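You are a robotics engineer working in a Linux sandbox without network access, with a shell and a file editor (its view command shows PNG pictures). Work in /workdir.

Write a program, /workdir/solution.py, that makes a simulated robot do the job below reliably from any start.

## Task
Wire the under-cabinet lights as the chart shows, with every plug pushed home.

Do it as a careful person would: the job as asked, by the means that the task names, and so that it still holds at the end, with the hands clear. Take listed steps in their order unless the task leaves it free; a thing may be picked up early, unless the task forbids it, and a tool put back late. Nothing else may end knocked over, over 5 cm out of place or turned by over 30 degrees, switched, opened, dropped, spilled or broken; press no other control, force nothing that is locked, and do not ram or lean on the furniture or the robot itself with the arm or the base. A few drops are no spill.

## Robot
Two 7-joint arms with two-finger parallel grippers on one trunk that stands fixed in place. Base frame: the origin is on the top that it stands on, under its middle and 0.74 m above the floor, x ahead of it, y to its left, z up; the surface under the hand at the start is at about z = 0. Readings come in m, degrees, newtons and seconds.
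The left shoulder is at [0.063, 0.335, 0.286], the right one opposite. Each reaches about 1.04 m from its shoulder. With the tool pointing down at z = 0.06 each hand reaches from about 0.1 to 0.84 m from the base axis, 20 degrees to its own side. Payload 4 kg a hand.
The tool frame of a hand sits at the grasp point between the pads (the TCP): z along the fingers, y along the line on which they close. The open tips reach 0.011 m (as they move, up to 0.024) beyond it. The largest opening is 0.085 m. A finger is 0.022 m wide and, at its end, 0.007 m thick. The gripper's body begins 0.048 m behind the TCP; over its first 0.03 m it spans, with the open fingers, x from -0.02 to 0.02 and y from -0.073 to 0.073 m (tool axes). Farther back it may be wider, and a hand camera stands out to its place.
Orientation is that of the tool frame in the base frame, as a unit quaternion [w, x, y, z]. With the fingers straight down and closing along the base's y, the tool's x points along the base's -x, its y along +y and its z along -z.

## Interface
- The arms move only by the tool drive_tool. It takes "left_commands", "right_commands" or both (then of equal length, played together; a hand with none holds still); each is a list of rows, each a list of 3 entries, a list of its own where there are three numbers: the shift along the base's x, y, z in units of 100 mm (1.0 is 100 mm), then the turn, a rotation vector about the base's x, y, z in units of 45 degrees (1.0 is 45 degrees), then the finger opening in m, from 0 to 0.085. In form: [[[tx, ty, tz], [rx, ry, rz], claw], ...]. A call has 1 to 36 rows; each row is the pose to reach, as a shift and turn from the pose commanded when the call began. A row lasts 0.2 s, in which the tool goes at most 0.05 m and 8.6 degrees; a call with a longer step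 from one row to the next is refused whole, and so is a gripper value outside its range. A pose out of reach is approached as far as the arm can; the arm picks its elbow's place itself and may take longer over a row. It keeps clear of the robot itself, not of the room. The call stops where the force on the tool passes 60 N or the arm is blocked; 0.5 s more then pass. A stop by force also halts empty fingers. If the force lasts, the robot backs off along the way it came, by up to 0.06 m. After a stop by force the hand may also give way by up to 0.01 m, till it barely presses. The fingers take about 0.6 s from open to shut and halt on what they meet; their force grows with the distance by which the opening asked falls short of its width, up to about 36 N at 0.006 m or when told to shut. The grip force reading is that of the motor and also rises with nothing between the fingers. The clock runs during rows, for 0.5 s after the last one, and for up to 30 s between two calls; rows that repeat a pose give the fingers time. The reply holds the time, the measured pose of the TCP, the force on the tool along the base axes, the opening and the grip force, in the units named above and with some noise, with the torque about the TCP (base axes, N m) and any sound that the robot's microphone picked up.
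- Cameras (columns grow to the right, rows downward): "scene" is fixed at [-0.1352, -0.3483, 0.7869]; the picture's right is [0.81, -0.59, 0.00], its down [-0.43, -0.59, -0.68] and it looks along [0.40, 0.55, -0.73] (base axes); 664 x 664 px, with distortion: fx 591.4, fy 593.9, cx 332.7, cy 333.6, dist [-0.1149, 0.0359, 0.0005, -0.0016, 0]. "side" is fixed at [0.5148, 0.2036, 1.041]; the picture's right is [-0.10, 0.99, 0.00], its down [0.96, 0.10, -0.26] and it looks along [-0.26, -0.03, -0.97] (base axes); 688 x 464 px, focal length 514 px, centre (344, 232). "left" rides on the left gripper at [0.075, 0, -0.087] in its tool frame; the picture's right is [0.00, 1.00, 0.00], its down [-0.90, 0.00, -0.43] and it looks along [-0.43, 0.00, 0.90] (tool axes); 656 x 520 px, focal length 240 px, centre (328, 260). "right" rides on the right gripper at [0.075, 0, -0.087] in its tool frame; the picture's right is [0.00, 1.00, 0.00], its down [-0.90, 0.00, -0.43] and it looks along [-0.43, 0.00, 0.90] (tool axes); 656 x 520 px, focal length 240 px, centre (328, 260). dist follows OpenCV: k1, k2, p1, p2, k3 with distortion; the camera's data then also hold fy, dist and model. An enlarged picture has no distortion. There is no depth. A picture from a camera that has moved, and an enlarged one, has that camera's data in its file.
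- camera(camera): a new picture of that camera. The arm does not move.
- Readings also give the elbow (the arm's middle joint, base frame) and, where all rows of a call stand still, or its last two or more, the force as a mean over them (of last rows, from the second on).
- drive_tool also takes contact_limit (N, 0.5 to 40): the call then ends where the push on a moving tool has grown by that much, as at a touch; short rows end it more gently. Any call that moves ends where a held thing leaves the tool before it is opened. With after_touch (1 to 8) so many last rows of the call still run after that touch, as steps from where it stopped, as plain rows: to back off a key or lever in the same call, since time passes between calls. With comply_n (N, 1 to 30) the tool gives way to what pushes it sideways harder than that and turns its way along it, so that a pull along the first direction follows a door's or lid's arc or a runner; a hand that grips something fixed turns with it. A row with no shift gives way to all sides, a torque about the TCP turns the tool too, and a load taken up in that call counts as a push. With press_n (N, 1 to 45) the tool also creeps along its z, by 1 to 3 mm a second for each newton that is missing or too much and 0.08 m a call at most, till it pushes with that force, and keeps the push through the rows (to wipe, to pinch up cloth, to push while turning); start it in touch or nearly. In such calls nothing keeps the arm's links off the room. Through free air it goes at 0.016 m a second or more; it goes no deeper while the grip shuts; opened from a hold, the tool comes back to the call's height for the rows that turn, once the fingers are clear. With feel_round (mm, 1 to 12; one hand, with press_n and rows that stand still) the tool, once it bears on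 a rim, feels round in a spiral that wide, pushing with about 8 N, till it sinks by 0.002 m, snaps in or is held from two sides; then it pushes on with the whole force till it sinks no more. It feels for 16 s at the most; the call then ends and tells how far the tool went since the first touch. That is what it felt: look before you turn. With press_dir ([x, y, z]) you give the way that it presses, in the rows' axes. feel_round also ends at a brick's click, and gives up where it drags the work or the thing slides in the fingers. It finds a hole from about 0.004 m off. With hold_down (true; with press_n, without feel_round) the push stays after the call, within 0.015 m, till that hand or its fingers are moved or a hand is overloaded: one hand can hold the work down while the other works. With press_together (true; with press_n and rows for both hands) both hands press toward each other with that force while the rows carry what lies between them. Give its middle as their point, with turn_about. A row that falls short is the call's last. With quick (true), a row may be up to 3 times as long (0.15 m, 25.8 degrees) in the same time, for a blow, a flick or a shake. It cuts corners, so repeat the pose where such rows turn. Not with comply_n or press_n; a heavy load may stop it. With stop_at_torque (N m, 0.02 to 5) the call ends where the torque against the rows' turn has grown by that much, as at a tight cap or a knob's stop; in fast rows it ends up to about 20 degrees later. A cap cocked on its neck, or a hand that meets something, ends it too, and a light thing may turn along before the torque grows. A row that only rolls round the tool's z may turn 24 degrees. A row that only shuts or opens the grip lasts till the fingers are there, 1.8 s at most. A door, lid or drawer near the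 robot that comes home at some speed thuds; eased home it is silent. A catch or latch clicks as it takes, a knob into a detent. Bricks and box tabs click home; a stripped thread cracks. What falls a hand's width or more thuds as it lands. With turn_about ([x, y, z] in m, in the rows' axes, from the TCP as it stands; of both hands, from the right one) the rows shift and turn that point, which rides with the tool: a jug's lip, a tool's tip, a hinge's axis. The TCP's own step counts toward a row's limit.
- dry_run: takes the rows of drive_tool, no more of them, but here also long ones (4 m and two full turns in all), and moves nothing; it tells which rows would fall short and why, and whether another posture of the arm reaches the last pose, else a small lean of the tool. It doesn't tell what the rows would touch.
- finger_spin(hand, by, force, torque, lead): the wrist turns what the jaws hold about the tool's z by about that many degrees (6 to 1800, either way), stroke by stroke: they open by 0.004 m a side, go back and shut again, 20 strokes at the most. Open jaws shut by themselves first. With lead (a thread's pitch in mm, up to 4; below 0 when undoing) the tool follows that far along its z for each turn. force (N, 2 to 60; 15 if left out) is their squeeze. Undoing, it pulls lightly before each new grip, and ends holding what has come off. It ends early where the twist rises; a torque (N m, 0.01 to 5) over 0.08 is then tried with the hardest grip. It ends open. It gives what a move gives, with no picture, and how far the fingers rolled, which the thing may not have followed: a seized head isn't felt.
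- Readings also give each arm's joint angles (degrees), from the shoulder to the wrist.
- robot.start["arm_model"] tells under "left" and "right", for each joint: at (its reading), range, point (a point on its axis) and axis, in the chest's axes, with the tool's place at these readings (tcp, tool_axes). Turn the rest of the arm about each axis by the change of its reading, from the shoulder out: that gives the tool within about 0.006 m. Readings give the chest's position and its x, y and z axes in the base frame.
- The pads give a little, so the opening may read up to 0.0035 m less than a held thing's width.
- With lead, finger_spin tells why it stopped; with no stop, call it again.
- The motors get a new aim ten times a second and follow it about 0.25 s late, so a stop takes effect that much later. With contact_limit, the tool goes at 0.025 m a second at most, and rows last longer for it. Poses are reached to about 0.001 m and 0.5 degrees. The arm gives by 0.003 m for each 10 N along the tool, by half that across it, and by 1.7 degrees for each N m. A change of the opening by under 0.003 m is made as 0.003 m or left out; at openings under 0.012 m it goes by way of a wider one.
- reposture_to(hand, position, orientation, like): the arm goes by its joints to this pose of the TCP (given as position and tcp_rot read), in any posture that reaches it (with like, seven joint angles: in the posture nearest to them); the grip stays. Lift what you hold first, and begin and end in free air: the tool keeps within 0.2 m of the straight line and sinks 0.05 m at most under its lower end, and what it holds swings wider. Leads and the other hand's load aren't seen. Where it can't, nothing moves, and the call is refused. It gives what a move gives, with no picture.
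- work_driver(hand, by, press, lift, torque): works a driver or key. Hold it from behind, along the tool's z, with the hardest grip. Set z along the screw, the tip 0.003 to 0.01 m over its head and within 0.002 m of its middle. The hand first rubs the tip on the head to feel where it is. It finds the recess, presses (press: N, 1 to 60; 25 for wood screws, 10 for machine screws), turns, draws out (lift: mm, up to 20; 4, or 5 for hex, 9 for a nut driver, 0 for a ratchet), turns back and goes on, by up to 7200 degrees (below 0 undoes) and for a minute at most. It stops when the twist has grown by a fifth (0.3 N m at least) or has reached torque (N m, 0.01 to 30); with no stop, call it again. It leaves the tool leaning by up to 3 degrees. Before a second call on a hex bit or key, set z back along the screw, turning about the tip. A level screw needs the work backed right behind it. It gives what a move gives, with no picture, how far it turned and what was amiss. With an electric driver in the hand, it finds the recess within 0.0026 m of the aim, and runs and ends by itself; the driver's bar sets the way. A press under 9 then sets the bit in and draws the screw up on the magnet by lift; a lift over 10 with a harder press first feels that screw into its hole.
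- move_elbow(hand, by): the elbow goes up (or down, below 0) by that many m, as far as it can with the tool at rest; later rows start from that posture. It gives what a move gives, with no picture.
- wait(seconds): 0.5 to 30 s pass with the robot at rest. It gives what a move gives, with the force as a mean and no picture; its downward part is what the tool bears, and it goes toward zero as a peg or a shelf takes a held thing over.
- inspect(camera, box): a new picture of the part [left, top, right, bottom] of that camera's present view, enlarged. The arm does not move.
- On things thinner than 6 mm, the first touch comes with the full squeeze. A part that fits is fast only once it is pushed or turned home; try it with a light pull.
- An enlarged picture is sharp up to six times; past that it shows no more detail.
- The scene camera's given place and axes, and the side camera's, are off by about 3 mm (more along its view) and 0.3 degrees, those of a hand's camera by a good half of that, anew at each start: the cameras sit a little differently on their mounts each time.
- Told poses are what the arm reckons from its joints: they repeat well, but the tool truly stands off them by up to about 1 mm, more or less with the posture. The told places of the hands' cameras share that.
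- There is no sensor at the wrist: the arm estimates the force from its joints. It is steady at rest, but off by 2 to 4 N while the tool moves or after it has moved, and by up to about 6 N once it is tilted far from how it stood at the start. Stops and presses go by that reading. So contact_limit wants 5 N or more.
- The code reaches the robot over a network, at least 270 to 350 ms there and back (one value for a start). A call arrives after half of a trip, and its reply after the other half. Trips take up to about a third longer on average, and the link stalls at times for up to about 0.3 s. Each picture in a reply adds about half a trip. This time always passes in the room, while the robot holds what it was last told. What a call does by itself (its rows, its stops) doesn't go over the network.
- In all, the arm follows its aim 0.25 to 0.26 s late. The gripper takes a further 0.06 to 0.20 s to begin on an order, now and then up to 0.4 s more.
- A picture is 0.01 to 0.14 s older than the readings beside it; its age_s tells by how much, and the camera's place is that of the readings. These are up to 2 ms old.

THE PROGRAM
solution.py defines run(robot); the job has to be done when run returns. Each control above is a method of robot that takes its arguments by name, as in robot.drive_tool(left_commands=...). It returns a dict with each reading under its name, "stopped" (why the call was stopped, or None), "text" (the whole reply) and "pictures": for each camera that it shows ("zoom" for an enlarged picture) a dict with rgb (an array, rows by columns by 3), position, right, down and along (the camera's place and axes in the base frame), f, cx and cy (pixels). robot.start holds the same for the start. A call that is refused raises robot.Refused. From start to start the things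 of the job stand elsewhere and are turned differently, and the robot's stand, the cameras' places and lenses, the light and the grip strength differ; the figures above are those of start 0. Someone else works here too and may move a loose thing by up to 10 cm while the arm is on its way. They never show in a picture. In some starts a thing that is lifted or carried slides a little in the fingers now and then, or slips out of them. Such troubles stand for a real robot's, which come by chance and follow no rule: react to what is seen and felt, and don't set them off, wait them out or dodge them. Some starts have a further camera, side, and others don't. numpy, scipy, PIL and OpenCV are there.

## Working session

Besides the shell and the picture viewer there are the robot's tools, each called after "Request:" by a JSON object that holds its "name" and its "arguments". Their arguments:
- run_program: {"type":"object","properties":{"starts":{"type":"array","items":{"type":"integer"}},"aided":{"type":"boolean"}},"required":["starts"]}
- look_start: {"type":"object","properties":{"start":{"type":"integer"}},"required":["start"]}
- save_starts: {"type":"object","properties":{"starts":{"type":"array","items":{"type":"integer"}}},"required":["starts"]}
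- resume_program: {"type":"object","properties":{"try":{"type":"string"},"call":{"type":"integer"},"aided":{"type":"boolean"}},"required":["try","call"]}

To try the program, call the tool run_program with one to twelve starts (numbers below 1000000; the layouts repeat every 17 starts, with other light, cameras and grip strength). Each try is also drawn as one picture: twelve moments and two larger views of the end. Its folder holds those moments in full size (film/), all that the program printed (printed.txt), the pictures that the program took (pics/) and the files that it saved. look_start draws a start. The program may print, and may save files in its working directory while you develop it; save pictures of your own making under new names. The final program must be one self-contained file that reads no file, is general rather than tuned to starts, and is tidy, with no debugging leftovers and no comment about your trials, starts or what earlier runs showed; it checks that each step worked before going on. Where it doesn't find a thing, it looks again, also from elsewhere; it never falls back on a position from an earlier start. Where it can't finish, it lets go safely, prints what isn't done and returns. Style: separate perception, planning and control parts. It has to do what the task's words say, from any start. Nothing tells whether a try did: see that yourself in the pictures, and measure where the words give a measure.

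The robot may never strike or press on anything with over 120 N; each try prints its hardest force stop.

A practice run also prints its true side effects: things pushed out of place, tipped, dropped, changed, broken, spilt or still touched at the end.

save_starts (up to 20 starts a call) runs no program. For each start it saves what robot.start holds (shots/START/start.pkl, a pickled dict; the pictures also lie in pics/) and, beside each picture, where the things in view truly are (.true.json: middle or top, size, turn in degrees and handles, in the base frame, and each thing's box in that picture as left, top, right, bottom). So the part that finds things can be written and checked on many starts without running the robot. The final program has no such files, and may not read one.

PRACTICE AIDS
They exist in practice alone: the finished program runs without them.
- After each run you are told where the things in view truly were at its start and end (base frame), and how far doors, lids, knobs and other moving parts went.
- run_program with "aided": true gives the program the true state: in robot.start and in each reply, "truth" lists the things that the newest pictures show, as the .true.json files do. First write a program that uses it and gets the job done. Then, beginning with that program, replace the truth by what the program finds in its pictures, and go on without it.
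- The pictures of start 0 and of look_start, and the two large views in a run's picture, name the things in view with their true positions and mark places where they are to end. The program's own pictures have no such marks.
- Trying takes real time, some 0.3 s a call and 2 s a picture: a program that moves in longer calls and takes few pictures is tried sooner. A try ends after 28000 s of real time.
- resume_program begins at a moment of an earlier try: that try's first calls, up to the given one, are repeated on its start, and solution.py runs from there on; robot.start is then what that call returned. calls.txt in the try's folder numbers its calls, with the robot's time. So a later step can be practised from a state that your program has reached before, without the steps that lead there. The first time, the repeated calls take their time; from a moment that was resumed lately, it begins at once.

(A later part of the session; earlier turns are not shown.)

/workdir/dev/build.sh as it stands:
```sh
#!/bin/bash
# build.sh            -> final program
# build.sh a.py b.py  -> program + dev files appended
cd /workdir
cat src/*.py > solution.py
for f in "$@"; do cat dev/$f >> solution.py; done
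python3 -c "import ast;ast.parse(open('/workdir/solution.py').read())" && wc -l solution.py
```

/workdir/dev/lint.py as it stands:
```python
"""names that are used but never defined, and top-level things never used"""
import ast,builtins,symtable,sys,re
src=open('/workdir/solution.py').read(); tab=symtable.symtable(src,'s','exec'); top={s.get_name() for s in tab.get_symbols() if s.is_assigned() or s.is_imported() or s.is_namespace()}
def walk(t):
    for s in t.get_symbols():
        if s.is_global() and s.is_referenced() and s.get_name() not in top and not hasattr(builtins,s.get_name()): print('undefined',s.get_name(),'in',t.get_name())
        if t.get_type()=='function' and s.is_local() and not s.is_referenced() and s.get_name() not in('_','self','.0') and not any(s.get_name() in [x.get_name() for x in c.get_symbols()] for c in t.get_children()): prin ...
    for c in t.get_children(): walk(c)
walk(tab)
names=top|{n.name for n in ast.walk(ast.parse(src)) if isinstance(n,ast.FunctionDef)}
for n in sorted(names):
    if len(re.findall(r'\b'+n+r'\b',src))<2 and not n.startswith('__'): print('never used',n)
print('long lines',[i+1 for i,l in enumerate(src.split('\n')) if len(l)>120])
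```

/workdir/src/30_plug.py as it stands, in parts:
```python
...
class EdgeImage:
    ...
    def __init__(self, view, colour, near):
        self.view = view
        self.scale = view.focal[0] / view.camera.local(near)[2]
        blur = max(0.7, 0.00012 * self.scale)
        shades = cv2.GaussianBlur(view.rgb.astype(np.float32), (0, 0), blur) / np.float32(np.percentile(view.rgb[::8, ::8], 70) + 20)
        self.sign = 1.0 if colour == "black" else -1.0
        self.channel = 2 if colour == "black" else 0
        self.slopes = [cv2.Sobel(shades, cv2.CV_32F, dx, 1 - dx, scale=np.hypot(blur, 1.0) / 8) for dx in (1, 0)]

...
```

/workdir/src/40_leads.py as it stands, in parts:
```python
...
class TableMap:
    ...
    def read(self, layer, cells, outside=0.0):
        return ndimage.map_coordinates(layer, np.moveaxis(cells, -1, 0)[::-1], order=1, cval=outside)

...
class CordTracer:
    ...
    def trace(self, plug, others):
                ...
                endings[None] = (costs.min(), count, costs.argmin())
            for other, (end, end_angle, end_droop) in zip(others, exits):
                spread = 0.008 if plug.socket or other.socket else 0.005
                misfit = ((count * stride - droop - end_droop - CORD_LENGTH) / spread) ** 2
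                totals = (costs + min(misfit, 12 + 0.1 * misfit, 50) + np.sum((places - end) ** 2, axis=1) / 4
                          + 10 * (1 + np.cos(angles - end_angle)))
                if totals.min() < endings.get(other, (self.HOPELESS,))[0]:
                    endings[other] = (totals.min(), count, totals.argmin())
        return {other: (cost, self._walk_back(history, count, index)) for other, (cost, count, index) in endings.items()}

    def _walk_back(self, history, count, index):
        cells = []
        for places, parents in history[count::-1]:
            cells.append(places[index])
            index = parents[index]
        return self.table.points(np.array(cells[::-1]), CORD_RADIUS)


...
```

```bash
cd /workdir; cat src/60_plan.py
```

```text
# =============================================================================
# Planning: what an arm can do
# =============================================================================

TRANSIT_HEIGHT = 0.10
CARRY_RISE = 0.03
HOVER = 0.06
EASY_TWIST = 140
CHANGE_OF_HANDS = 1.0


class ArmModel:
    """An arm as shoulder, elbow and wrist, for judging how well it can follow a path."""

    def __init__(self, model, chest):
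        points = np.array(model["point"])
        self.mast, self.foot, self.other_foot = chest.point([np.zeros(3), points[0], points[0] * [1, -1, 1]])[:, :2]
        self.shoulder = chest.point(points[1])
        self.upper = np.linalg.norm(points[3] - points[1])
        self.fore = np.linalg.norm(points[5] - points[3])
        self.hand = np.linalg.norm(np.array(model["tcp"]) - points[5])
        self.swivel_sign = np.sign(model["axis"][0][2])
        self.twist_sign = np.sign(np.dot(model["axis"][6], model["tool_axes"][2]))
        self.board = None
        self.other_hand = None

    def wrist(self, pose):
        return pose.origin - self.hand * pose.axes[:, 2]

    def _posture(self, wrists, axes, swing):
        """The elbows, the wrist's hinges, its bends and its twists, with the elbow swung so far from its top."""
        reach = np.linalg.norm(wrists - self.shoulder, axis=1, keepdims=True)
        line, swing = (wrists - self.shoulder) / reach, np.radians(swing)[:, None]
        run = (self.upper ** 2 + reach ** 2 - self.fore ** 2) / (2 * reach)
        rise = unit(UP - line * line[:, 2:]) * np.sqrt(np.maximum(self.upper ** 2 - run ** 2, 0))
        elbows = self.shoulder + line * run + rise * np.cos(swing) + np.cross(rise, line) * np.sin(swing)
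        forearm, across, along = unit(wrists - elbows), axes[:, :, 1], axes[:, :, 2]
        hinges = np.cross(along, forearm)
        bends = np.arccos(np.clip(np.sum(forearm * along, axis=1), -1, 1))
        twists = np.arctan2(np.sum(np.cross(hinges, across) * along, axis=1), np.sum(hinges * across, axis=1))
        return elbows, hinges, np.degrees(bends), np.degrees(np.unwrap(twists))

    def plain_joints(self, pose):
        """Roughly the joint angles at that pose with the elbow on top and the shoulder facing the wrist."""
        wrist = self.wrist(pose)
        (elbow,), _, (bend,), (twist,) = self._posture(wrist[None], pose.axes[None], np.zeros(1))
        upper, fore = unit(elbow - self.shoulder), unit(wrist - elbow)
        lean, fold = np.degrees(np.arccos([upper[2], np.dot(upper, fore)]))
        return np.array([self.swivel_sign * heading_of(wrist - self.shoulder), lean, 0.0, fold, 0.0, bend,
                         self.twist_sign * twist])

    def _can_relieve(self, wrists, axes, twists):
        """Whether swinging the elbow, short of the board's back, keeps the wrist off the end of its twist."""
        elbows = self._posture(wrists, axes, np.sign(twists) * np.clip(np.abs(twists) - EASY_TWIST, 0, 80))[0]
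        if self.board.local(elbows)[:, 0].max() > max(0.2, self.board.local(self.shoulder)[0] + 0.035):
            return False
        relief = np.abs(wrap(self._posture(wrists, axes, np.sign(twists) * 70)[3] - twists))
        return np.all(np.abs(twists) - np.minimum(relief, 48) < 171)

    def _crowding(self, wrists):
        """A cost for coming near the robot's mast, the other arm's foot and the other hand."""
        spans, offset = wrists[:, :2] - self.foot, self.mast - self.foot
        shares = np.clip(spans @ offset / np.sum(spans ** 2, axis=1), 0, 1)
        to_mast = np.linalg.norm(spans * shares[:, None] - offset, axis=1).min()
        to_foot, to_hand = (np.linalg.norm(wrists[:, :2] - place[:2], axis=1).min()
                            for place in (self.other_foot, self.other_hand))
        if to_mast < 0.13 or to_foot < 0.175:
            return np.inf
        return beyond(0.17 - to_mast, 0.02) + beyond(0.23 - to_foot, 0.03) + beyond(0.32 - to_hand, 0.04)

    def strain(self, poses, twist_now=None):
        """Zero for an easy path, growing toward the joints' ends, infinite beyond them.

        With twist_now the arm stands at the first pose; without, its wrist may be wound either way.
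        """
        axes = np.array([pose.axes for pose in poses])
        wrists = np.array([pose.origin for pose in poses]) - self.hand * axes[:, :, 2]
        ahead = slice(0 if twist_now is None else min(2, len(poses) - 1), None)
        reach = np.linalg.norm(wrists[ahead] - self.shoulder, axis=1)
        slack = self.upper + self.fore - reach.max()
        if slack < 0.006 or reach.min() < 0.255:
            return np.inf
        _, hinges, bends, twists = self._posture(wrists, axes, np.zeros(len(poses)))
        anchor = (twists.max() + twists.min()) / 2 if twist_now is None else twists[0] - twist_now
        twists -= 360 * np.round(anchor / 360)
        wrists, axes, hinges, bends, twists = (values[ahead] for values in (wrists, axes, hinges, bends, twists))
        bent_back = np.sum(hinges * unit(np.cross(wrists - self.shoulder, UP)), axis=1) < -0.05
        if bends.max() > 113 or bends.min() < 6 or bent_back.any() or not self._can_relieve(wrists, axes, twists):
            return np.inf
        return float(beyond(0.035 - slack, 0.02) + beyond(0.30 - reach.min(), 0.03) + self._crowding(wrists)
                     + beyond(25 - bends.min(), 10) + beyond(bends.max() - 103, 8)
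                     + beyond(np.abs(twists).max() - EASY_TWIST, 40))

    def sweep(self, start, end, spin=0.0, step=0.04):
        """Poses from start to end that keep the wrist over a straight line."""
        path = interpolate(start, end, step, spin)
        first, last = self.wrist(start), self.wrist(end)
        for share, pose in zip(np.arange(1, len(path) + 1) / len(path), path):
            pose.origin[:2] += (first + share * (last - first) - self.wrist(pose))[:2]
        return path

    def route(self, start, end, spin=0.0):
        """Up to a free height, across, and down to the end."""
        above_start = start.at_height(max(start.origin[2], TRANSIT_HEIGHT))
        above_end = end.at_height(max(end.origin[2], TRANSIT_HEIGHT))
        path = interpolate(start, above_start, 0.04) if start.origin[2] < TRANSIT_HEIGHT - 0.005 else []
        path += self.sweep(above_start, above_end, spin)
        return path + (interpolate(above_end, end, 0.03) if end.origin[2] < TRANSIT_HEIGHT else [])


def plan_route(arm, start, twist, goal, then=()):
    """(cost, poses) of the easiest way through free air to the goal: direct, or by a stop in easy reach."""
    def rated(route):
        return arm.strain([start, *route, *then], twist) + 0.02 * len(route), route

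    options = [rated(arm.route(start, goal, spin)) for spin in (0, 360, -360)]
    if min(cost for cost, _ in options) > arm.strain([goal, *then]) + 3:
        azimuth = heading_of((start.origin + goal.origin) / 2 - arm.shoulder)
        for radius, heading in itertools.product((0.35, 0.5), (tool_angles(start)[0], tool_angles(goal)[0])):
            stop = tool_frame((arm.shoulder + radius * turn(azimuth)[:, 0]) * [1, 1, 0] + 0.2 * UP, heading)
            if arm.board.local(stop.origin)[0] < 0.03:
                options += [rated(arm.route(start, stop, first) + arm.route(stop, goal, second))
                            for first, second in ((0, 0), (360, 0), (-360, 0), (0, 360), (0, -360))]
    return min(options, key=lambda option: option[0])


def park_place(arm):
    """A place high up and out to the arm's own side, or as far round as the board allows."""
    limit = max(0.1, arm.board.local(arm.shoulder)[0] - 0.03)
    places = [(arm.shoulder + 0.36 * turn(azimuth)[:, 0]) * [1, 1, 0] + 0.30 * UP
              for azimuth in np.sign(arm.shoulder[1]) * np.arange(55.0, -60.0, -5.0)]
    return next((place for place in places if arm.board.local(place)[0] <= limit), places[0])


def park_pose(arm, start, twist):
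    poses = [tool_frame(park_place(arm), tool_angles(start)[0] + swing) for swing in range(-150, 181, 30)]
    return min(poses, key=lambda pose: plan_route(arm, start, twist, pose)[0] + 3 * arm.strain([pose]))


def rest_pose(arm, start):
    """An easy pose near the start, from which a way to most places is open."""
    azimuth = np.clip(heading_of(start.origin - arm.shoulder), -45, 45)
    place = arm.board.local(arm.shoulder + 0.45 * turn(azimuth)[:, 0])
    return tool_frame(arm.board.point([min(place[0], -0.05), place[1], 0.2]), tool_angles(start)[0])


def plan_look(arms, working, board, place, pitch, leeway):
    """The hand and pose for a picture from that place (board axes), or from about `leeway` to its side."""
    options = []
    for (side, arm), share, roll in itertools.product(arms.items(), np.linspace(-3, 3, 19), (0, 22, -22)):
        if roll * share <= 0:
            pose = board @ tool_frame(place + np.array([0.0, share * leeway, 0.0]), 0.0, roll, pitch)
            cost = 2 * arm.strain([pose]) + share ** 2 + (roll / 22) ** 2
            options.append((cost + CHANGE_OF_HANDS * (side != working), side, pose))
    return min(options, key=lambda option: option[0])[1:]


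def socket_groups(names):
    """These sockets, in groups that one picture can show."""
    groups = []
    for name in sorted(names, key=SOCKETS.get):
        if not groups or SOCKETS[name] - SOCKETS[groups[-1][0]] > 0.13:
            groups.append([])
        groups[-1].append(name)
    return groups


def calibration_poses(arm, board):
    """Sockets, the easiest first, with poses from which a hand's camera sees them from different sides."""
    def poses_for(name):
        return [frame(board.point(socket_place(name)), board.heading + swing) @ tool_frame([-back, 0.0, height])
                for swing, back, height in ((-30, 0.035, 0.05), (0, 0.02, 0.13), (0, 0.055, 0.04), (30, 0.035, 0.05))]

    names = sorted(SOCKETS, key=lambda name: arm.strain(poses_for(name)) - len(neighbours(name)))
    return [(name, poses_for(name)) for name in names]


def neighbours(socket):
    return [name for name, y in SOCKETS.items() if 0 < abs(y - SOCKETS[socket]) < 0.045]


def clears_board(tool, board, taken):
    """Whether the nearly shut gripper keeps off the board and the plugs in the taken sockets."""
    outline = [(0.011, 0.018, 0.024), (0.011, 0.018, 0.005), (0.012, 0.03, -0.015), (0.02, 0.05, -0.035),
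               (0.022, 0.066, -0.05), (0.045, 0.045, -0.08)]
    points = [(x * i, y * j, z) for x, y, z in outline for i in (-1, 0, 1) for j in (-1, -0.5, 0, 0.5, 1)]
    depth, side, height = board.local(tool.point([*points, (0.095, 0.025, -0.075), (0.095, -0.025, -0.075)])).T
    along = (side > BOARD_RIGHT - 0.01) & (side < BOARD_LEFT + 0.01)
    hits = along & ((depth > BOARD_FRONT - 0.003) & (height < BOARD_TOP + 0.004) | (depth > -0.003) & (height < 0.062))
    among_plugs = (depth > -PLUG_TAIL - 0.008) & (height < SOCKET_HEIGHT + 0.012)
    for socket in taken:
        hits |= among_plugs & (np.abs(side - SOCKETS[socket]) < 0.011)
    return not hits.any()


# =============================================================================
# Planning: taking a plug to its socket
# =============================================================================

def backed(tool, distance):
    return tool.shifted(-distance * tool.axes[:, 2])


def pinch_pose(point, heading, pitch, roll, clearance, opening):
    """The tool pose with the pads about a point, as deep as the table allows."""
    lean, tip = np.radians([pitch, roll])
    corner = FINGER_HALF_WIDTH * abs(np.sin(lean)) + (opening / 2 + FINGER_THICKNESS) * abs(np.sin(tip))
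    depth = min((point[2] - clearance - corner) / (np.cos(lean) * np.cos(tip)), 0.0045)
    return backed(tool_frame(point, heading, roll, pitch), FINGER_REACH - depth)


def plug_grasp(plug, pitch, roll, clearance):
    """The tool pose that takes a plug by its body, with the fingers clear of its front."""
    lean = np.radians(pitch)
    back = 0.0040 + FINGER_HALF_WIDTH / np.cos(lean) + 0.012 * max(-np.tan(lean), 0.0)
    heading, _, own_pitch = turn_angles(plug.axes)
    return pinch_pose(plug.point([-back, 0, 0]), heading, pitch + own_pitch, roll, clearance, PLUG_OPENING)


def hold_of(grasp, plug):
    """The plug's pose in the tool's axes once the pads have centred and squared it."""
    hold = grasp.inverse() @ plug
    along = unit(hold.axes[:, 0] * [1, 0, 1])
    across = np.array([0.0, 1.0, 0.0])
    return Frame(hold.origin * [1, 0, 1], np.column_stack([along, across, np.cross(along, across)]))


def seat_pose(board, socket, roll=0.0):
    return board @ frame(socket_place(socket), 0.0, roll)


def before_seat(seat, hold, distance):
    """The tool pose that holds the plug's body this far before the socket."""
    return seat @ frame([-distance, 0, 0]) @ hold.inverse()


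def fingers_lead(hold):
    """How far the fingers stand out past the front of the plug's body, at the height of the housings."""
    corners = box_corners((-FINGER_HALF_WIDTH, FINGER_HALF_WIDTH), (0.0,), (FINGER_REACH - 0.022, FINGER_REACH))
    return hold.local(corners)[:, 0].max()


def carry_path(arm, start, end, step=0.03):
    height = max(start.origin[2], end.origin[2]) + CARRY_RISE
    lifted, arrived = start.at_height(height), end.at_height(height)
    return interpolate(start, lifted, step) + arm.sweep(lifted, arrived, step=step) + interpolate(arrived, end, step)


def stand_off(pitch, seat_roll):
    """How far before its socket a held plug shows against the table rather than the board."""
    return 0.06 + 0.0011 * max(pitch, 0) + 0.0004 * abs(seat_roll)


@dataclass
class Situation:
    """What a step is planned from."""
    arms: dict
    working: str  # the hand that is not parked
    table: TableMap
    taken: list  # the filled sockets
    tries: int  # how many steps have been spent on this plug
    pinched: list  # where its cord has been pinched in them


@dataclass
class Transfer:
    """How one hand takes a plug (pitch, roll) and offers it to a socket (seat_roll)."""
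    side: str
    plug: Plug
    socket: str
    pitch: float
    roll: float
    seat_roll: float
    cost: float = 0.0

    def grasp(self, clearance=LOW_TIPS):
        return plug_grasp(self.plug.pose, self.pitch, self.roll, clearance)

    def seat(self, board):
        return seat_pose(board, self.socket, self.seat_roll)

    def offer(self, board, hold):
        return before_seat(self.seat(board), hold, stand_off(self.pitch, self.seat_roll))

    def path(self, arm, board):
        grasp = self.grasp()
        hold = hold_of(grasp, self.plug.pose)
        return [backed(grasp, HOVER), grasp, *carry_path(arm, grasp, self.offer(board, hold), 0.08),
                before_seat(self.seat(board), hold, -0.004)]


def transfers(now, plug, socket):
    """All ways to take that plug to the socket."""
    board = now.table.board
    seat_rolls = (0, 10, -10, 20, -20) + (() if neighbours(socket) else (28, -28, 34, -34, 39, -39))
    for (side, arm), pitch in itertools.product(now.arms.items(), (0, 8, -8, 15, -15, 22, 30)):
        grasps = {roll: plug_grasp(plug.pose, pitch, roll, LOW_TIPS) for roll in (0, 8, -8)}
        roll = min(grasps, key=lambda roll: arm.strain([grasps[roll]]) + (roll / 5) ** 2)
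        if np.isinf(arm.strain([grasps[roll]])) or not clears_board(grasps[roll], board, now.taken):
            continue
        hold = hold_of(grasps[roll], plug.pose)

        def seating_cost(seat_roll):
            seat, gaps = seat_pose(board, socket, seat_roll), (stand_off(pitch, seat_roll), -0.004)
            return arm.strain([before_seat(seat, hold, gap) for gap in gaps]) + (seat_roll / 25) ** 2

        transfer = Transfer(side, plug, socket, pitch, roll, min(seat_rolls, key=seating_cost))
        transfer.cost = (arm.strain(transfer.path(arm, board)) + (pitch / 14) ** 2 + (roll / 5) ** 2
                         + (transfer.seat_roll / 25) ** 2 + CHANGE_OF_HANDS * (side != now.working))
        if np.isfinite(transfer.cost):
            yield transfer


def is_free(table, plug):
    return plug.mishaps < 2 and finger_room(table, plug) is not None


def plan_transfer(now, options):
    """The easiest transfer of the most fitting of these free plugs, or None."""
    ways = []
    for plug, socket, cost in options:
        cost += 3 * plug.mishaps + (finger_room(now.table, plug) > LOW_TIPS)
        ways += [(cost + 0.15 * way.cost, way) for way in transfers(now, plug, socket)]
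    return min(ways, key=lambda entry: entry[0])[1] if ways else None


# =============================================================================
# Planning: bringing a plug to where a transfer is open
# =============================================================================

def lying_costs(now, plug, socket, middles, forwards):
    """How badly the plug would lie with its middle and its pin's way at each of these.

    The more tries it has taken, the farther it is to move.
    """
    table, board = now.table, now.table.board
    room = ndimage.distance_transform_edt(table.clutter(plug, plug.cord) == 0) * table.CELL
    spines = middles[:, None] + forwards[:, None] * np.array([-0.015, 0.0, 0.015])[:, None] + table.HEIGHT * UP
    reach = np.min([np.linalg.norm(middles[:, :2] - arm.shoulder[:2], axis=1) for arm in now.arms.values()], axis=0)
    moved = np.linalg.norm((middles - plug.middle)[:, :2], axis=1)
    return (beyond(0.032 - table.at(room, spines, 0.02).min(axis=1), 0.006) + off_limits(board, middles)
            + beyond(reach - 0.64, 0.03) + beyond(0.23 - reach, 0.02)
            + beyond(1 - moved / (0.035 + 0.02 * min(now.tries, 6)), 0.15)
            + 5 * (1 - table.at(table.seen.astype(np.float32), spines).mean(axis=1))
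            + beyond(np.linalg.norm(middles - board.point([-0.1, SOCKETS[socket], 0.0]), axis=1), 0.3)
            + 0.7 * (1 - forwards @ board.axes[:, 0]))


def off_limits(board, points):
    """A cost for lying too near the board or the table's edge."""
    depths = board.local(points)[:, 0]
    return beyond(depths + 0.085, 0.01) + beyond(-0.255 - depths, 0.015)


@dataclass
class Relay:
    """One hand takes a plug, from behind or (flip) from its front, and lays its middle down at the goal."""
    side: str
    plug: Plug
    flip: float
    pitch: float
    goal: Frame

    def grasp(self, clearance=LOW_TIPS):
        return pinch_pose(self.plug.middle, self.plug.pose.heading + self.flip, self.pitch, 0.0, clearance,
                          PLUG_OPENING)

    def release(self, grasp):
        lying = frame(self.plug.middle * [1, 1, 0], self.plug.pose.heading)
        return (self.goal @ lying.inverse() @ grasp).shifted(0.003 * UP)

    def path(self, arm, board):
        grasp = self.grasp()
        return [backed(grasp, HOVER), grasp, *carry_path(arm, grasp, self.release(grasp), 0.08)]


def plan_relay(now, plug, socket):
    """The easiest way to lay a free plug down facing the board, such that a transfer can follow, or None."""
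    board = now.table.board
    goals = [board @ frame([depth, side, 0.0], heading) for depth in np.arange(-0.22, -0.08, 0.03)
             for side in np.arange(-0.36, 0.4, 0.03) for heading in (0, 30, -30)]
    middles, forwards = np.array([goal.origin for goal in goals]), np.array([goal.axes[:, 0] for goal in goals])
    costs = lying_costs(now, plug, socket, middles, forwards) + np.linalg.norm(middles - plug.middle, axis=1) / 0.15
    if plug.mate is not None and plug.mate.socket:
        costs += beyond(np.linalg.norm(middles - plug.mate.tail, axis=1) - 0.6 * CORD_LENGTH, 0.01)
    for choice in np.argsort(costs)[:8]:
        laid = replace(plug, pose=goals[choice] @ frame([BODY_LENGTH / 2, 0.0, BODY_HALF]))
        relays = []
        for (side, arm), flip, pitch in itertools.product(now.arms.items(), (0, 180), (0, 15, -15, 30, -30)):
            relay = Relay(side, plug, flip, pitch, goals[choice])
            if all(clears_board(pose, board, now.taken) for pose in (relay.grasp(), relay.release(relay.grasp()))):
                cost = arm.strain(relay.path(arm, board)) + (pitch / 14) ** 2 + CHANGE_OF_HANDS * (side != now.working)
                relays += [(cost, relay)] if np.isfinite(cost) else []
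        if relays and any(transfers(now, laid, socket)):
            return min(relays, key=lambda entry: entry[0])[1]
    return None


@dataclass
class Tug:
    """One hand pinches a cord at a point (with that heading and pitch) and drags it by shift."""
    side: str
    colour: str
    point: np.ndarray
    heading: float
    pitch: float
    opening: float
    cost: float
    shift: np.ndarray = None

    def pinch(self, clearance=0.001):
        return pinch_pose(self.point, self.heading, self.pitch, 0.0, clearance, self.opening)

    def path(self):
        lifted = self.pinch().shifted(0.016 * UP)
        return [backed(self.pinch(), HOVER), self.pinch(), lifted, lifted.shifted(self.shift)]


def pinches(now, plug):
    """(index, tug) for the best pinch at each point of the plug's cord that lies bare."""
    table, cord, mate = now.table, plug.cord, plug.mate
    clutter = table.clutter(cord=cord)
    last = len(cord) - (28 if mate is not None and mate.socket else 6)
    for index in range(5, last, 3):
        point, along = cord[index], heading_of(cord[index - 2] - cord[index + 2])
        if table.at(table.layers[plug.colour], cord[index - 2:index + 3]).mean() < 0.4:
            continue
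        if any(np.linalg.norm(point - spot) < 0.018 for spot in now.pinched):
            continue
        options = []
        for skew, opening in ((0, 0.016), (20, 0.022), (-20, 0.022), (38, 0.028), (-38, 0.028)):
            reach = opening / 2 + FINGER_THICKNESS + 0.002
            footprint = frame(point, along + skew).point(patch((-0.014, 0.014), (-reach, reach), 0.0))
            crowd = table.at(clutter, footprint).sum()
            for (side, arm), flip, pitch in itertools.product(now.arms.items(), (0, 180), (0, 20, -20, -35, -48)):
                cost = (crowd / 10 + (skew / 22) ** 2 + (pitch / 28) ** 2 + index / 15
                        + CHANGE_OF_HANDS * (side != now.working))
                options.append(Tug(side, plug.colour, point, along + skew + flip, pitch, opening, cost))
        best, lowest = None, np.inf
        for tug in sorted(options, key=lambda tug: tug.cost):
            if tug.cost < lowest:
                pinch = tug.pinch()
                tug.cost += now.arms[tug.side].strain([backed(pinch, HOVER), pinch])
                if tug.cost < lowest and clears_board(pinch, table.board, now.taken):
                    best, lowest = tug, tug.cost
        if best is not None:
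            yield index, best


def trail(chain, shifts):
    """Where the points of a chain end when its first one is dragged by each of the shifts."""
    links = np.linalg.norm(np.diff(chain, axis=0), axis=1)
    points = np.repeat(chain[None], len(shifts), axis=0)
    for share in np.linspace(0, 1, 31)[1:]:
        points[:, 0] = chain[0] + share * shifts
        for k, link in enumerate(links):
            points[:, k + 1] = points[:, k] + link * unit(points[:, k + 1] - points[:, k])
    return points


def plan_tug(now, plug, socket):
    """The pull on its cord that leaves the plug lying free and in easy reach, or None."""
    board = now.table.board
    shifts = np.array([length * turn(heading)[:, 0] for heading in range(0, 360, 15)
                       for length in (0.05, 0.07, 0.09, 0.12, 0.15, 0.19, 0.24, 0.3)])
    tugs = []
    for index, tug in sorted(pinches(now, plug), key=lambda entry: entry[1].cost)[:10]:
        chain = np.array([*plug.cord[index:0:-3], plug.tail, plug.middle]) * [1, 1, 0]
        ends = trail(chain, shifts)
        middles, drops = ends[:, -1], ends[:, 0]
        costs = (tug.cost + lying_costs(now, plug, socket, middles, unit(middles - ends[:, -2]))
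                 + off_limits(board, drops) + np.linalg.norm(shifts, axis=1) / 0.15)
        if plug.mate is not None and plug.mate.socket:
            spare = np.linalg.norm(np.diff(plug.cord[index:], axis=0), axis=1).sum() - 0.035
            costs[np.linalg.norm(drops - plug.mate.tail, axis=1) > spare] = np.inf
        for choice in np.argsort(costs)[:12]:
            option = replace(tug, shift=shifts[choice], cost=costs[choice])
            option.cost += now.arms[tug.side].strain(option.path())
            if np.isfinite(option.cost) and clears_board(option.pinch().shifted(option.shift), board, now.taken):
                tugs.append(option)
    return min(tugs, key=lambda tug: tug.cost, default=None)


# =============================================================================
# Planning: the next step
# =============================================================================

def hidden_mate(plug):
    """A stand-in for the plug that must be at the far end of this one's cord. It can only be pulled at."""
    pose = frame(plug.cord[-1], heading_of(plug.cord[-1] - plug.cord[-3])) @ frame([PLUG_TAIL, 0.0, 0.0])
    return Plug(plug.colour, pose, mate=plug, cord=plug.cord[::-1], mishaps=2)


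def next_plugs(link, links, loose, seated, board, bold):
    """(plug, socket, cost) for each plug that may go into a socket of this link next.

    With `bold`, a lead will do of which only one plug shows.
    """
    def place_of(*plugs):
        return np.mean([board.local(plug.middle)[1] for plug in plugs])

    empty = [end for end in link.ends if end not in seated]
    if len(empty) == 1:
        first = next(seated[end] for end in link.ends if end in seated)
        if first.mate in loose:
            return [(first.mate, empty[0], 0.0)]
        return [(hidden_mate(first), empty[0], 0.0)] if bold else []
    own = [plug for plug in loose if plug.colour == link.colour]
    leads = [(plug, plug.mate) for plug in own if plug.mate in loose and place_of(plug) > place_of(plug.mate)]
    if not leads:
        return [(plug, end, abs(place_of(plug) - SOCKETS[end]) / 0.1)
                for plug in own for end in empty if bold and plug.mate is None]
    rank = sum(other.colour == link.colour and other.place > link.place and not set(other.ends) & set(seated)
               for other in links)
    lead = sorted(leads, key=lambda lead: -place_of(*lead))[min(rank, len(leads) - 1)]
    options = []
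    for plug, socket in zip(lead, sorted(link.ends, key=lambda end: -SOCKETS[end])):
        span = np.linalg.norm(board.point(socket_place(socket)) - plug.mate.middle)
        options.append((plug, socket, beyond(span - 0.2, 0.1) + beyond(0.14 - span, 0.05)))
    return options


def plan_step(now, options):
    """A transfer where one is open, else a relay, else a tug, else None.

    A plug is rather brought into the open than plugged in while another cord touches it, or while it is
    not certain to belong to the lead that it is to complete. Both scruples fade as the tries go by.
    """
    def sure(choices):
        return [(plug, socket, cost) for plug, socket, cost in choices
                if plug.mate is None or not plug.mate.socket or plug.certainty >= min(18, 30 - 2.5 * now.tries)]

    free = [(plug, socket, cost) for plug, socket, cost in options if is_free(now.table, plug)]
    bare = [(plug, socket, cost) for plug, socket, cost in free if now.tries >= 4 or not is_touched(now.table, plug)]
    relays = (plan_relay(now, plug, socket) for plug, socket, _ in bare)
    tugs = (plan_tug(now, plug, socket) for plug, socket, _ in options)
    return (plan_transfer(now, sure(bare)) or next(filter(None, relays), None)
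            or min(filter(None, tugs), key=lambda tug: tug.cost, default=None) or plan_transfer(now, sure(free)))
```

```bash
cd /workdir; python3 - <<'E'
p='src/30_plug.py'; s=open(p).read()
old="""        shades = cv2.GaussianBlur(view.rgb.astype(np.float32), (0, 0), blur) / np.float32(np.percentile(view.rgb[::8, ::8], 70) + 20)
"""
new="""        brightness = np.float32(np.percentile(view.rgb[::8, ::8], 70) + 20)
        shades = cv2.GaussianBlur(view.rgb.astype(np.float32), (0, 0), blur) / brightness
"""
assert old in s; open(p,'w').write(s.replace(old,new))
p='src/40_leads.py'; s=open(p).read()
old="""        return {other: (cost, self._walk_back(history, count, index)) for other, (cost, count, index) in endings.items()}
"""
new="""        return {other: (cost, self._walk_back(history, *where)) for other, (cost, *where) in endings.items()}
"""
assert old in s; open(p,'w').write(s.replace(old,new))
E
dev/build.sh; python3 dev/lint.py; cat src/50_chart.py; cat dev/hooks.py; cat dev/spies.py; cat dev/sum.sh
```

```text
2029 solution.py
unused local angles in rings
unused local shades in __init__
unused local tool in finger_blocks
unused local width in finger_blocks
unused local xs in finger_blocks
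unused local zs in finger_blocks
unused local x in plug_patterns
unused local y in plug_patterns
unused local cost in pair_off
unused local best in pair_off
unused local layer in area
unused local xs in area
unused local ys in area
unused local z in area
unused local rated in plan_route
unused local name in poses_for
unused local socket in neighbours
unused local seat in seating_cost
unused local cost in plan_transfer
unused local board in path
unused local arm in pinches
unused local base in _drive
unused local search in sight_sockets
unused local view in sight_sockets
unused local lean in push_home
unused local view in measure_gaps
long lines []
# =============================================================================
# Perception: the chart
# =============================================================================

CHART_WORDS = sorted({word for name in SOCKETS for word in name.split()} | {"BLACK", "WHITE", ">"})
PRINT_CELL, FAINTEST_PRINT = 0.0009, 0.02
LETTER_WIDTHS = {"I": 0.4, "123>": 0.83, "LT": 0.89, "EPSVY": 0.97, "GO": 1.13, "M": 1.21, "W": 1.37}  # in heights


@dataclass(frozen=True)
class Link:
    """One line of the chart: a lead of that colour between two sockets."""
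    colour: str
    ends: tuple

    @property
    def place(self):
        return np.mean([SOCKETS[end] for end in self.ends])

    def __str__(self):
        return f"{self.colour} lead from {self.ends[0]} to {self.ends[1]}"


def chart_face(board):
    """The plane of the chart's face: x to the right as one reads, y down its slope."""
    right, down = -board.axes[:, 1], -board.axes @ unit(np.array(CHART_SLOPE))
    return Frame(board.point([CHART_FOOT, 0.0, 0.0]), np.column_stack([right, down, np.cross(right, down)]))


def chart_ink(view, board):
    """How dark the print is on the lower part of the chart, seen square on and with its lines level."""
    face = chart_face(board)
    grid = plane_grid(face.point([-0.36, -0.19, 0.0]), face.axes[:, 0] * PRINT_CELL, face.axes[:, 1] * PRINT_CELL,
                      int(0.72 / PRINT_CELL), int(0.23 / PRINT_CELL))
    grey = cv2.GaussianBlur(view.sample(grid)[0].mean(axis=-1), (0, 0), 0.8)
    paper = cv2.morphologyEx(grey, cv2.MORPH_CLOSE, np.ones((int(0.009 / PRINT_CELL),) * 2, np.uint8))
    ink = (paper - grey) / (paper + 30)
    sheared = (cv2.warpAffine(ink, np.float32([[1, 0, 0], [slope, 1, -slope * ink.shape[1] / 2]]), ink.shape[::-1])
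               for slope in np.linspace(-0.08, 0.08, 41))
    return max(sheared, key=lambda ink: np.sum(np.abs(np.diff(ink, axis=1)).sum(axis=1) ** 2))


def printed(word, height=60):
    """The word in a plain typeface, with blank paper round it."""
    pictures = []
    for letter in word:
        drawn = np.zeros((100, 100), np.uint8)
        face = cv2.FONT_HERSHEY_COMPLEX if letter.isdigit() else cv2.FONT_HERSHEY_SIMPLEX
        cv2.putText(drawn, letter, (10, 75), face, 2.4, 255, 9)
        left, top, columns, rows = cv2.boundingRect(drawn)
        glyph = np.float32(drawn[top:top + rows, left:left + columns])
        width = next((width for letters, width in LETTER_WIDTHS.items() if letter in letters), 1.05)
        pictures.append(np.pad(cv2.resize(glyph, (round((width - 0.17) * height), height)), ((0, 0), (5, 5))))
    return np.pad(np.hstack(pictures), ((12, 12), (16, 16)))


def strokes(ink):
    """The ink without what runs on evenly along the line."""
    return ink - 0.85 * ndimage.uniform_filter1d(ink, int(0.02 / PRINT_CELL), axis=1, mode="constant")


def find_words(ink):
    """(row, column, word) for the middle of each of the chart's words that shows in the ink."""
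    ink, sightings = strokes(ink), []
    sizes, stretches = np.arange(0.0105, 0.0155, 0.0008), np.linspace(0.95, 1.05, 5)
    for word, size, stretch in itertools.product(CHART_WORDS, sizes, stretches):
        scale = size / PRINT_CELL / 60
        pattern = cv2.resize(printed(word), None, fx=scale * stretch, fy=scale, interpolation=cv2.INTER_AREA)
        pattern = strokes(cv2.GaussianBlur(pattern, (0, 0), 1.0))
        height, width = pattern.shape
        score = cv2.matchTemplate(ink, pattern, cv2.TM_CCOEFF_NORMED) + 0.04 * min(len(word), 5)
        for row, column in zip(*np.nonzero((score > 0.65) & (score == cv2.dilate(score, np.ones((5, 5)))))):
            if ink[row:row + height, column:column + width].std() > FAINTEST_PRINT:
                sightings.append((score[row, column], row + height / 2, column + width / 2,
                                  width / 2 - 0.2 * height, word))
    kept = []
    for _, row, column, half, word in sorted(sightings, reverse=True):
        if all(abs(row - other[0]) * PRINT_CELL > 0.012 or abs(column - other[1]) > half + other[2] for other in kept):
            kept.append((row, column, half, word))
    return sorted((row, column, word) for row, column, _, word in kept)


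def read_chart(view, board):
    """The links that the chart lists, or None unless they read so that each socket is named once."""
    words, names, links = find_words(chart_ink(view, board)), "|".join(SOCKETS), []
    for line_row, _, _ in words:
        line = sorted((column, word) for row, column, word in words if abs(row - line_row) * PRINT_CELL < 0.007)
        match = re.search(f"(BLACK|WHITE) ({names}) > ({names})", " ".join(word for _, word in line))
        link = Link(match[1].lower(), (match[2], match[3])) if match else None
        if link is not None and link not in links:
            links.append(link)
    return links if sorted(end for link in links for end in link.ends) == sorted(SOCKETS) else None


# ---- development hooks (never part of the final program) ----
import pickle as _pk, time as _time, traceback as _tb, os as _os
np.set_printoptions(precision=4, suppress=True, linewidth=220)
_LOG = None
def log(*a):
    if _LOG: print(*a, file=_LOG, flush=True)
class DevStop(BaseException): pass
def _strip(r):
    r = dict(r)
    if r.get('pictures'): r['pictures'] = {k: {kk: vv for kk, vv in p.items() if kk != 'rgb'} for k, p in r['pictures'].items()}
    return r
class Rec:
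    def __init__(s, robot):
        s._r = robot; s.start = robot.start; s.Refused = robot.Refused; s.calls = [('start', {}, _strip(robot.start))]; s.truth = robot.start.get('truth'); s.npic = 0
    def __getattr__(s, name):
        def call(**kw):
            try: r = getattr(s._r, name)(**kw)
            except s.Refused as e:
                log('   REFUSED', name, e); s.calls.append((name, kw, str(e))); raise
            s.calls.append((name, kw, _strip(r)))
            n = len(s.calls) - 1
            if r.get('pictures'):
                s.truth = r.get('truth'); log(f'   #{n} pic{s.npic}', name, kw); s.npic += len(r['pictures'])
            elif 'left_position' in r:
                h = kw.get('hand') or ('left' if 'left_commands' in kw else 'right')
                q = r[h + '_tcp_rot']; p = Frame(np.array(r[h + '_position']), Rotation.from_quat([*q[1:], q[0]]).as_matrix())
                extra = [l[:200] for l in r['text'].split('\n') if not l.startswith(("left_", "right_", "chest", "time", "stops so far", "left joints", "right joints"))]
                opts = {k: (np.round(v, 2).tolist() if isinstance(v, list) else v) for k, v in kw.items() if 'commands' not in k}
                log(f'   #{n} t{r["time"]}', h[0], len(kw.get(h + '_commands', [])), opts or '', p.origin, tool_angles(p).round(1), 'F', r[h + '_force'], 'w', r[h + '_gripper_width'], 'j7', r[h + '_joint angles'][6], extra or '')
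            return r
        return call
def spy(owner, name, show):
    g = globals(); f = g[name] if owner is None else getattr(owner, name)
    def wrapped(*a, **k):
        t = _time.process_time()
        try: out = f(*a, **k)
        except Exception as e:
            log(name, 'raised', repr(e)); raise
        try:
            s = show(out, *a, **k)
            if s is not None: log(f'{name} [{_time.process_time() - t:.1f}s]', s)
        except Exception: log(name, 'spy failed', _tb.format_exc())
        return out
    if owner is None: g[name] = wrapped
    else: setattr(owner, name, wrapped)
REC = None
def true_plugs():
    return [frame(t['centre'], t['yaw'] + 90) @ frame([0.008, 0, 0]) for t in (REC.truth or []) if 'plug' in t['name']]
def vs_truth(pose):
    T = true_plugs()
    if not T: return ''
    t = min(T, key=lambda t: np.linalg.norm(t.origin - pose.origin))
    return f'err {(pose.point([-0.008,0,0]) - t.point([-0.008,0,0])) @ pose.axes * 1000} dh {wrap(pose.heading - t.heading):.1f}'
_run = run
def run(robot):
    global _LOG, REC
    _LOG = open(getattr(robot, 'log_name', 'log.txt') if 'Replay' in type(robot).__name__ else 'log.txt', 'w'); REC = Rec(robot)
    try: _run(REC)
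    except DevStop: pass
    except Exception: log(_tb.format_exc()); print(_tb.format_exc())
    finally:
        log('cpu', _time.process_time())
        if 'Replay' not in type(robot).__name__: _pk.dump(REC.calls, open('rec.pkl', 'wb'))
def _p(plug): return f'{plug.colour[0]}{plug.middle[:2].round(3)}h{plug.pose.heading:.0f}' if plug is not None else 'None'
spy(Hand, 'calibrate', lambda out, h, b: f'{h.side} {out} {h.calibration.values * 1000} {h.calibration.board.origin}')
spy(Hand, 'sight_sockets', lambda out, h, v, names, s: f'{list(out)} of {names} miss {np.abs(h.calibration._misses(h.calibration.values)[-1]) * 1000 if out else None}' if len(names) == 1 else None)
spy(Job, 'survey', lambda out, j, y: f'y={y:.2f} ' + ' | '.join(f'{_p(p)}>{(p.mate.socket or j.loose.index(p.mate)) if p.mate else None} c{p.certainty:.0f}' for p in j.loose))
spy(None, 'plan_transfer', lambda t, *a: 'none' if t is None else f'{t.side} {_p(t.plug)} -> {t.socket} pitch {t.pitch} roll {t.roll} seat {t.seat_roll} cost {t.cost:.1f} sure {t.plug.certainty:.0f}')
spy(None, 'plan_tug', lambda t, now, plug, *a: 'none' if t is None else f'{_p(plug)} {t.side} at {t.point} h{t.heading:.0f} pitch {t.pitch} open {t.opening} shift {t.shift} cost {t.cost:.1f}')
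spy(None, 'plan_step', lambda t, now, options: f'NOTE no step; {len(options)} options' if t is None else None)
spy(None, 'hidden_mate', lambda t, plug: f'NOTE phantom {_p(t)}')
spy(None, 'finger_room', lambda out, table, plug: f'{_p(plug)} {out} ' + vs_truth(plug.pose))
_fits = []
spy(None, 'fit_plug', lambda out, *a: _fits.append(out))
def _held(pose, view, colour, tool, exp):
    if pose is None: return 'none'
    fit = next(f for f in _fits[::-1] if f.pose is pose); del _fits[:]
    moved, turned = exp.local(pose.origin) * 1000, turn_angles(exp.axes.T @ pose.axes).round(1)
    return f'match {fit.body_match:.2f} {fit.end_match:.2f} moved {moved} {turned} ' + vs_truth(pose) + (' NOTE slid' if np.abs(moved).max() > 2 or np.abs(turned).max() > 4 else '')
spy(None, 'fit_held_plug', _held)
spy(None, 'enter', lambda out, hand, seat, hold: f'{out} at {seat.local((hand.pose @ hold).origin) * 1000}')
spy(None, 'push_home', lambda out, hand, seat, hold: f'{out}')
spy(None, 'plan_relay', lambda t, now, plug, *a: 'NOTE none' if t is None else f'NOTE {_p(plug)} {t.side} flip {t.flip} pitch {t.pitch} to {t.goal.origin} h{t.goal.heading:.0f}')
spy(None, 'read_chart', lambda out, *a: 'NOTE unread' if out is None else str([l.ends for l in out]))
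for _n in ('take', 'plug_in', 'push_again', 'pull', 'lay_over'): spy(None, _n, lambda *a: None)
spy(Hand, 'travel', lambda *a, **k: None)
spy(None, 'rest_pose', lambda out, *a: 'NOTE rest')
spy(None, 'is_touched', lambda out, table, plug: f'NOTE {_p(plug)}' if out else None)
spy(Hand, 'recover', lambda out, h: f'NOTE {h.contorted} {h.joints}')
spy(Job, 'is_empty', lambda out, j, name: f'NOTE {name} {out}')
def _gap(out, view, colour, seat):
    m = max(f.match for f in _fits[-3:]); del _fits[:]
    return f'{colour} {seat.origin} {None if out is None else round(out * 1000, 1)} match {m:.2f}' + (' NOTE' if out is None or abs(out) > 0.0015 else '')
spy(None, 'seated_gap', _gap)
#!/bin/bash
# sum.sh RUNPREFIX : notable events
for d in /workdir/runs/$1*; do echo "== $(basename $d)"; grep -E "raised|REFUSED|Traceback|Error|plan_tug|feel_round|out of reach|heard: [^s]|left the|slid|stopped in row.*(60 N|block)|push_home.*False|calibrate.*False|fit_held_plug.*none|NOTE|enter.*False" $d/log.txt | sed 's/the force on the tool changed[^]]*/TOUCH/; s/stopped in row \([0-9]*\) ([a-z]* hand): /r\1 /g; s/, .press_dir.: \[[^]]*\]//' | cut -c1-${2:-220}; echo "snaps: $(grep 'heard: snap' $d/log.txt | grep -o "press_n': [0-9]*" | cut -d' ' -f2 | tr '\n' ' ') min certainty: $(grep '^survey' $d/log.txt | grep -o ' c[0-9]*' | tr -d ' c' | sort -n | head -3 | tr '\n' ' ')"; done
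```

```bash
cd /workdir; dev/build.sh hooks.py spies.py
```

```text
2123 solution.py
```

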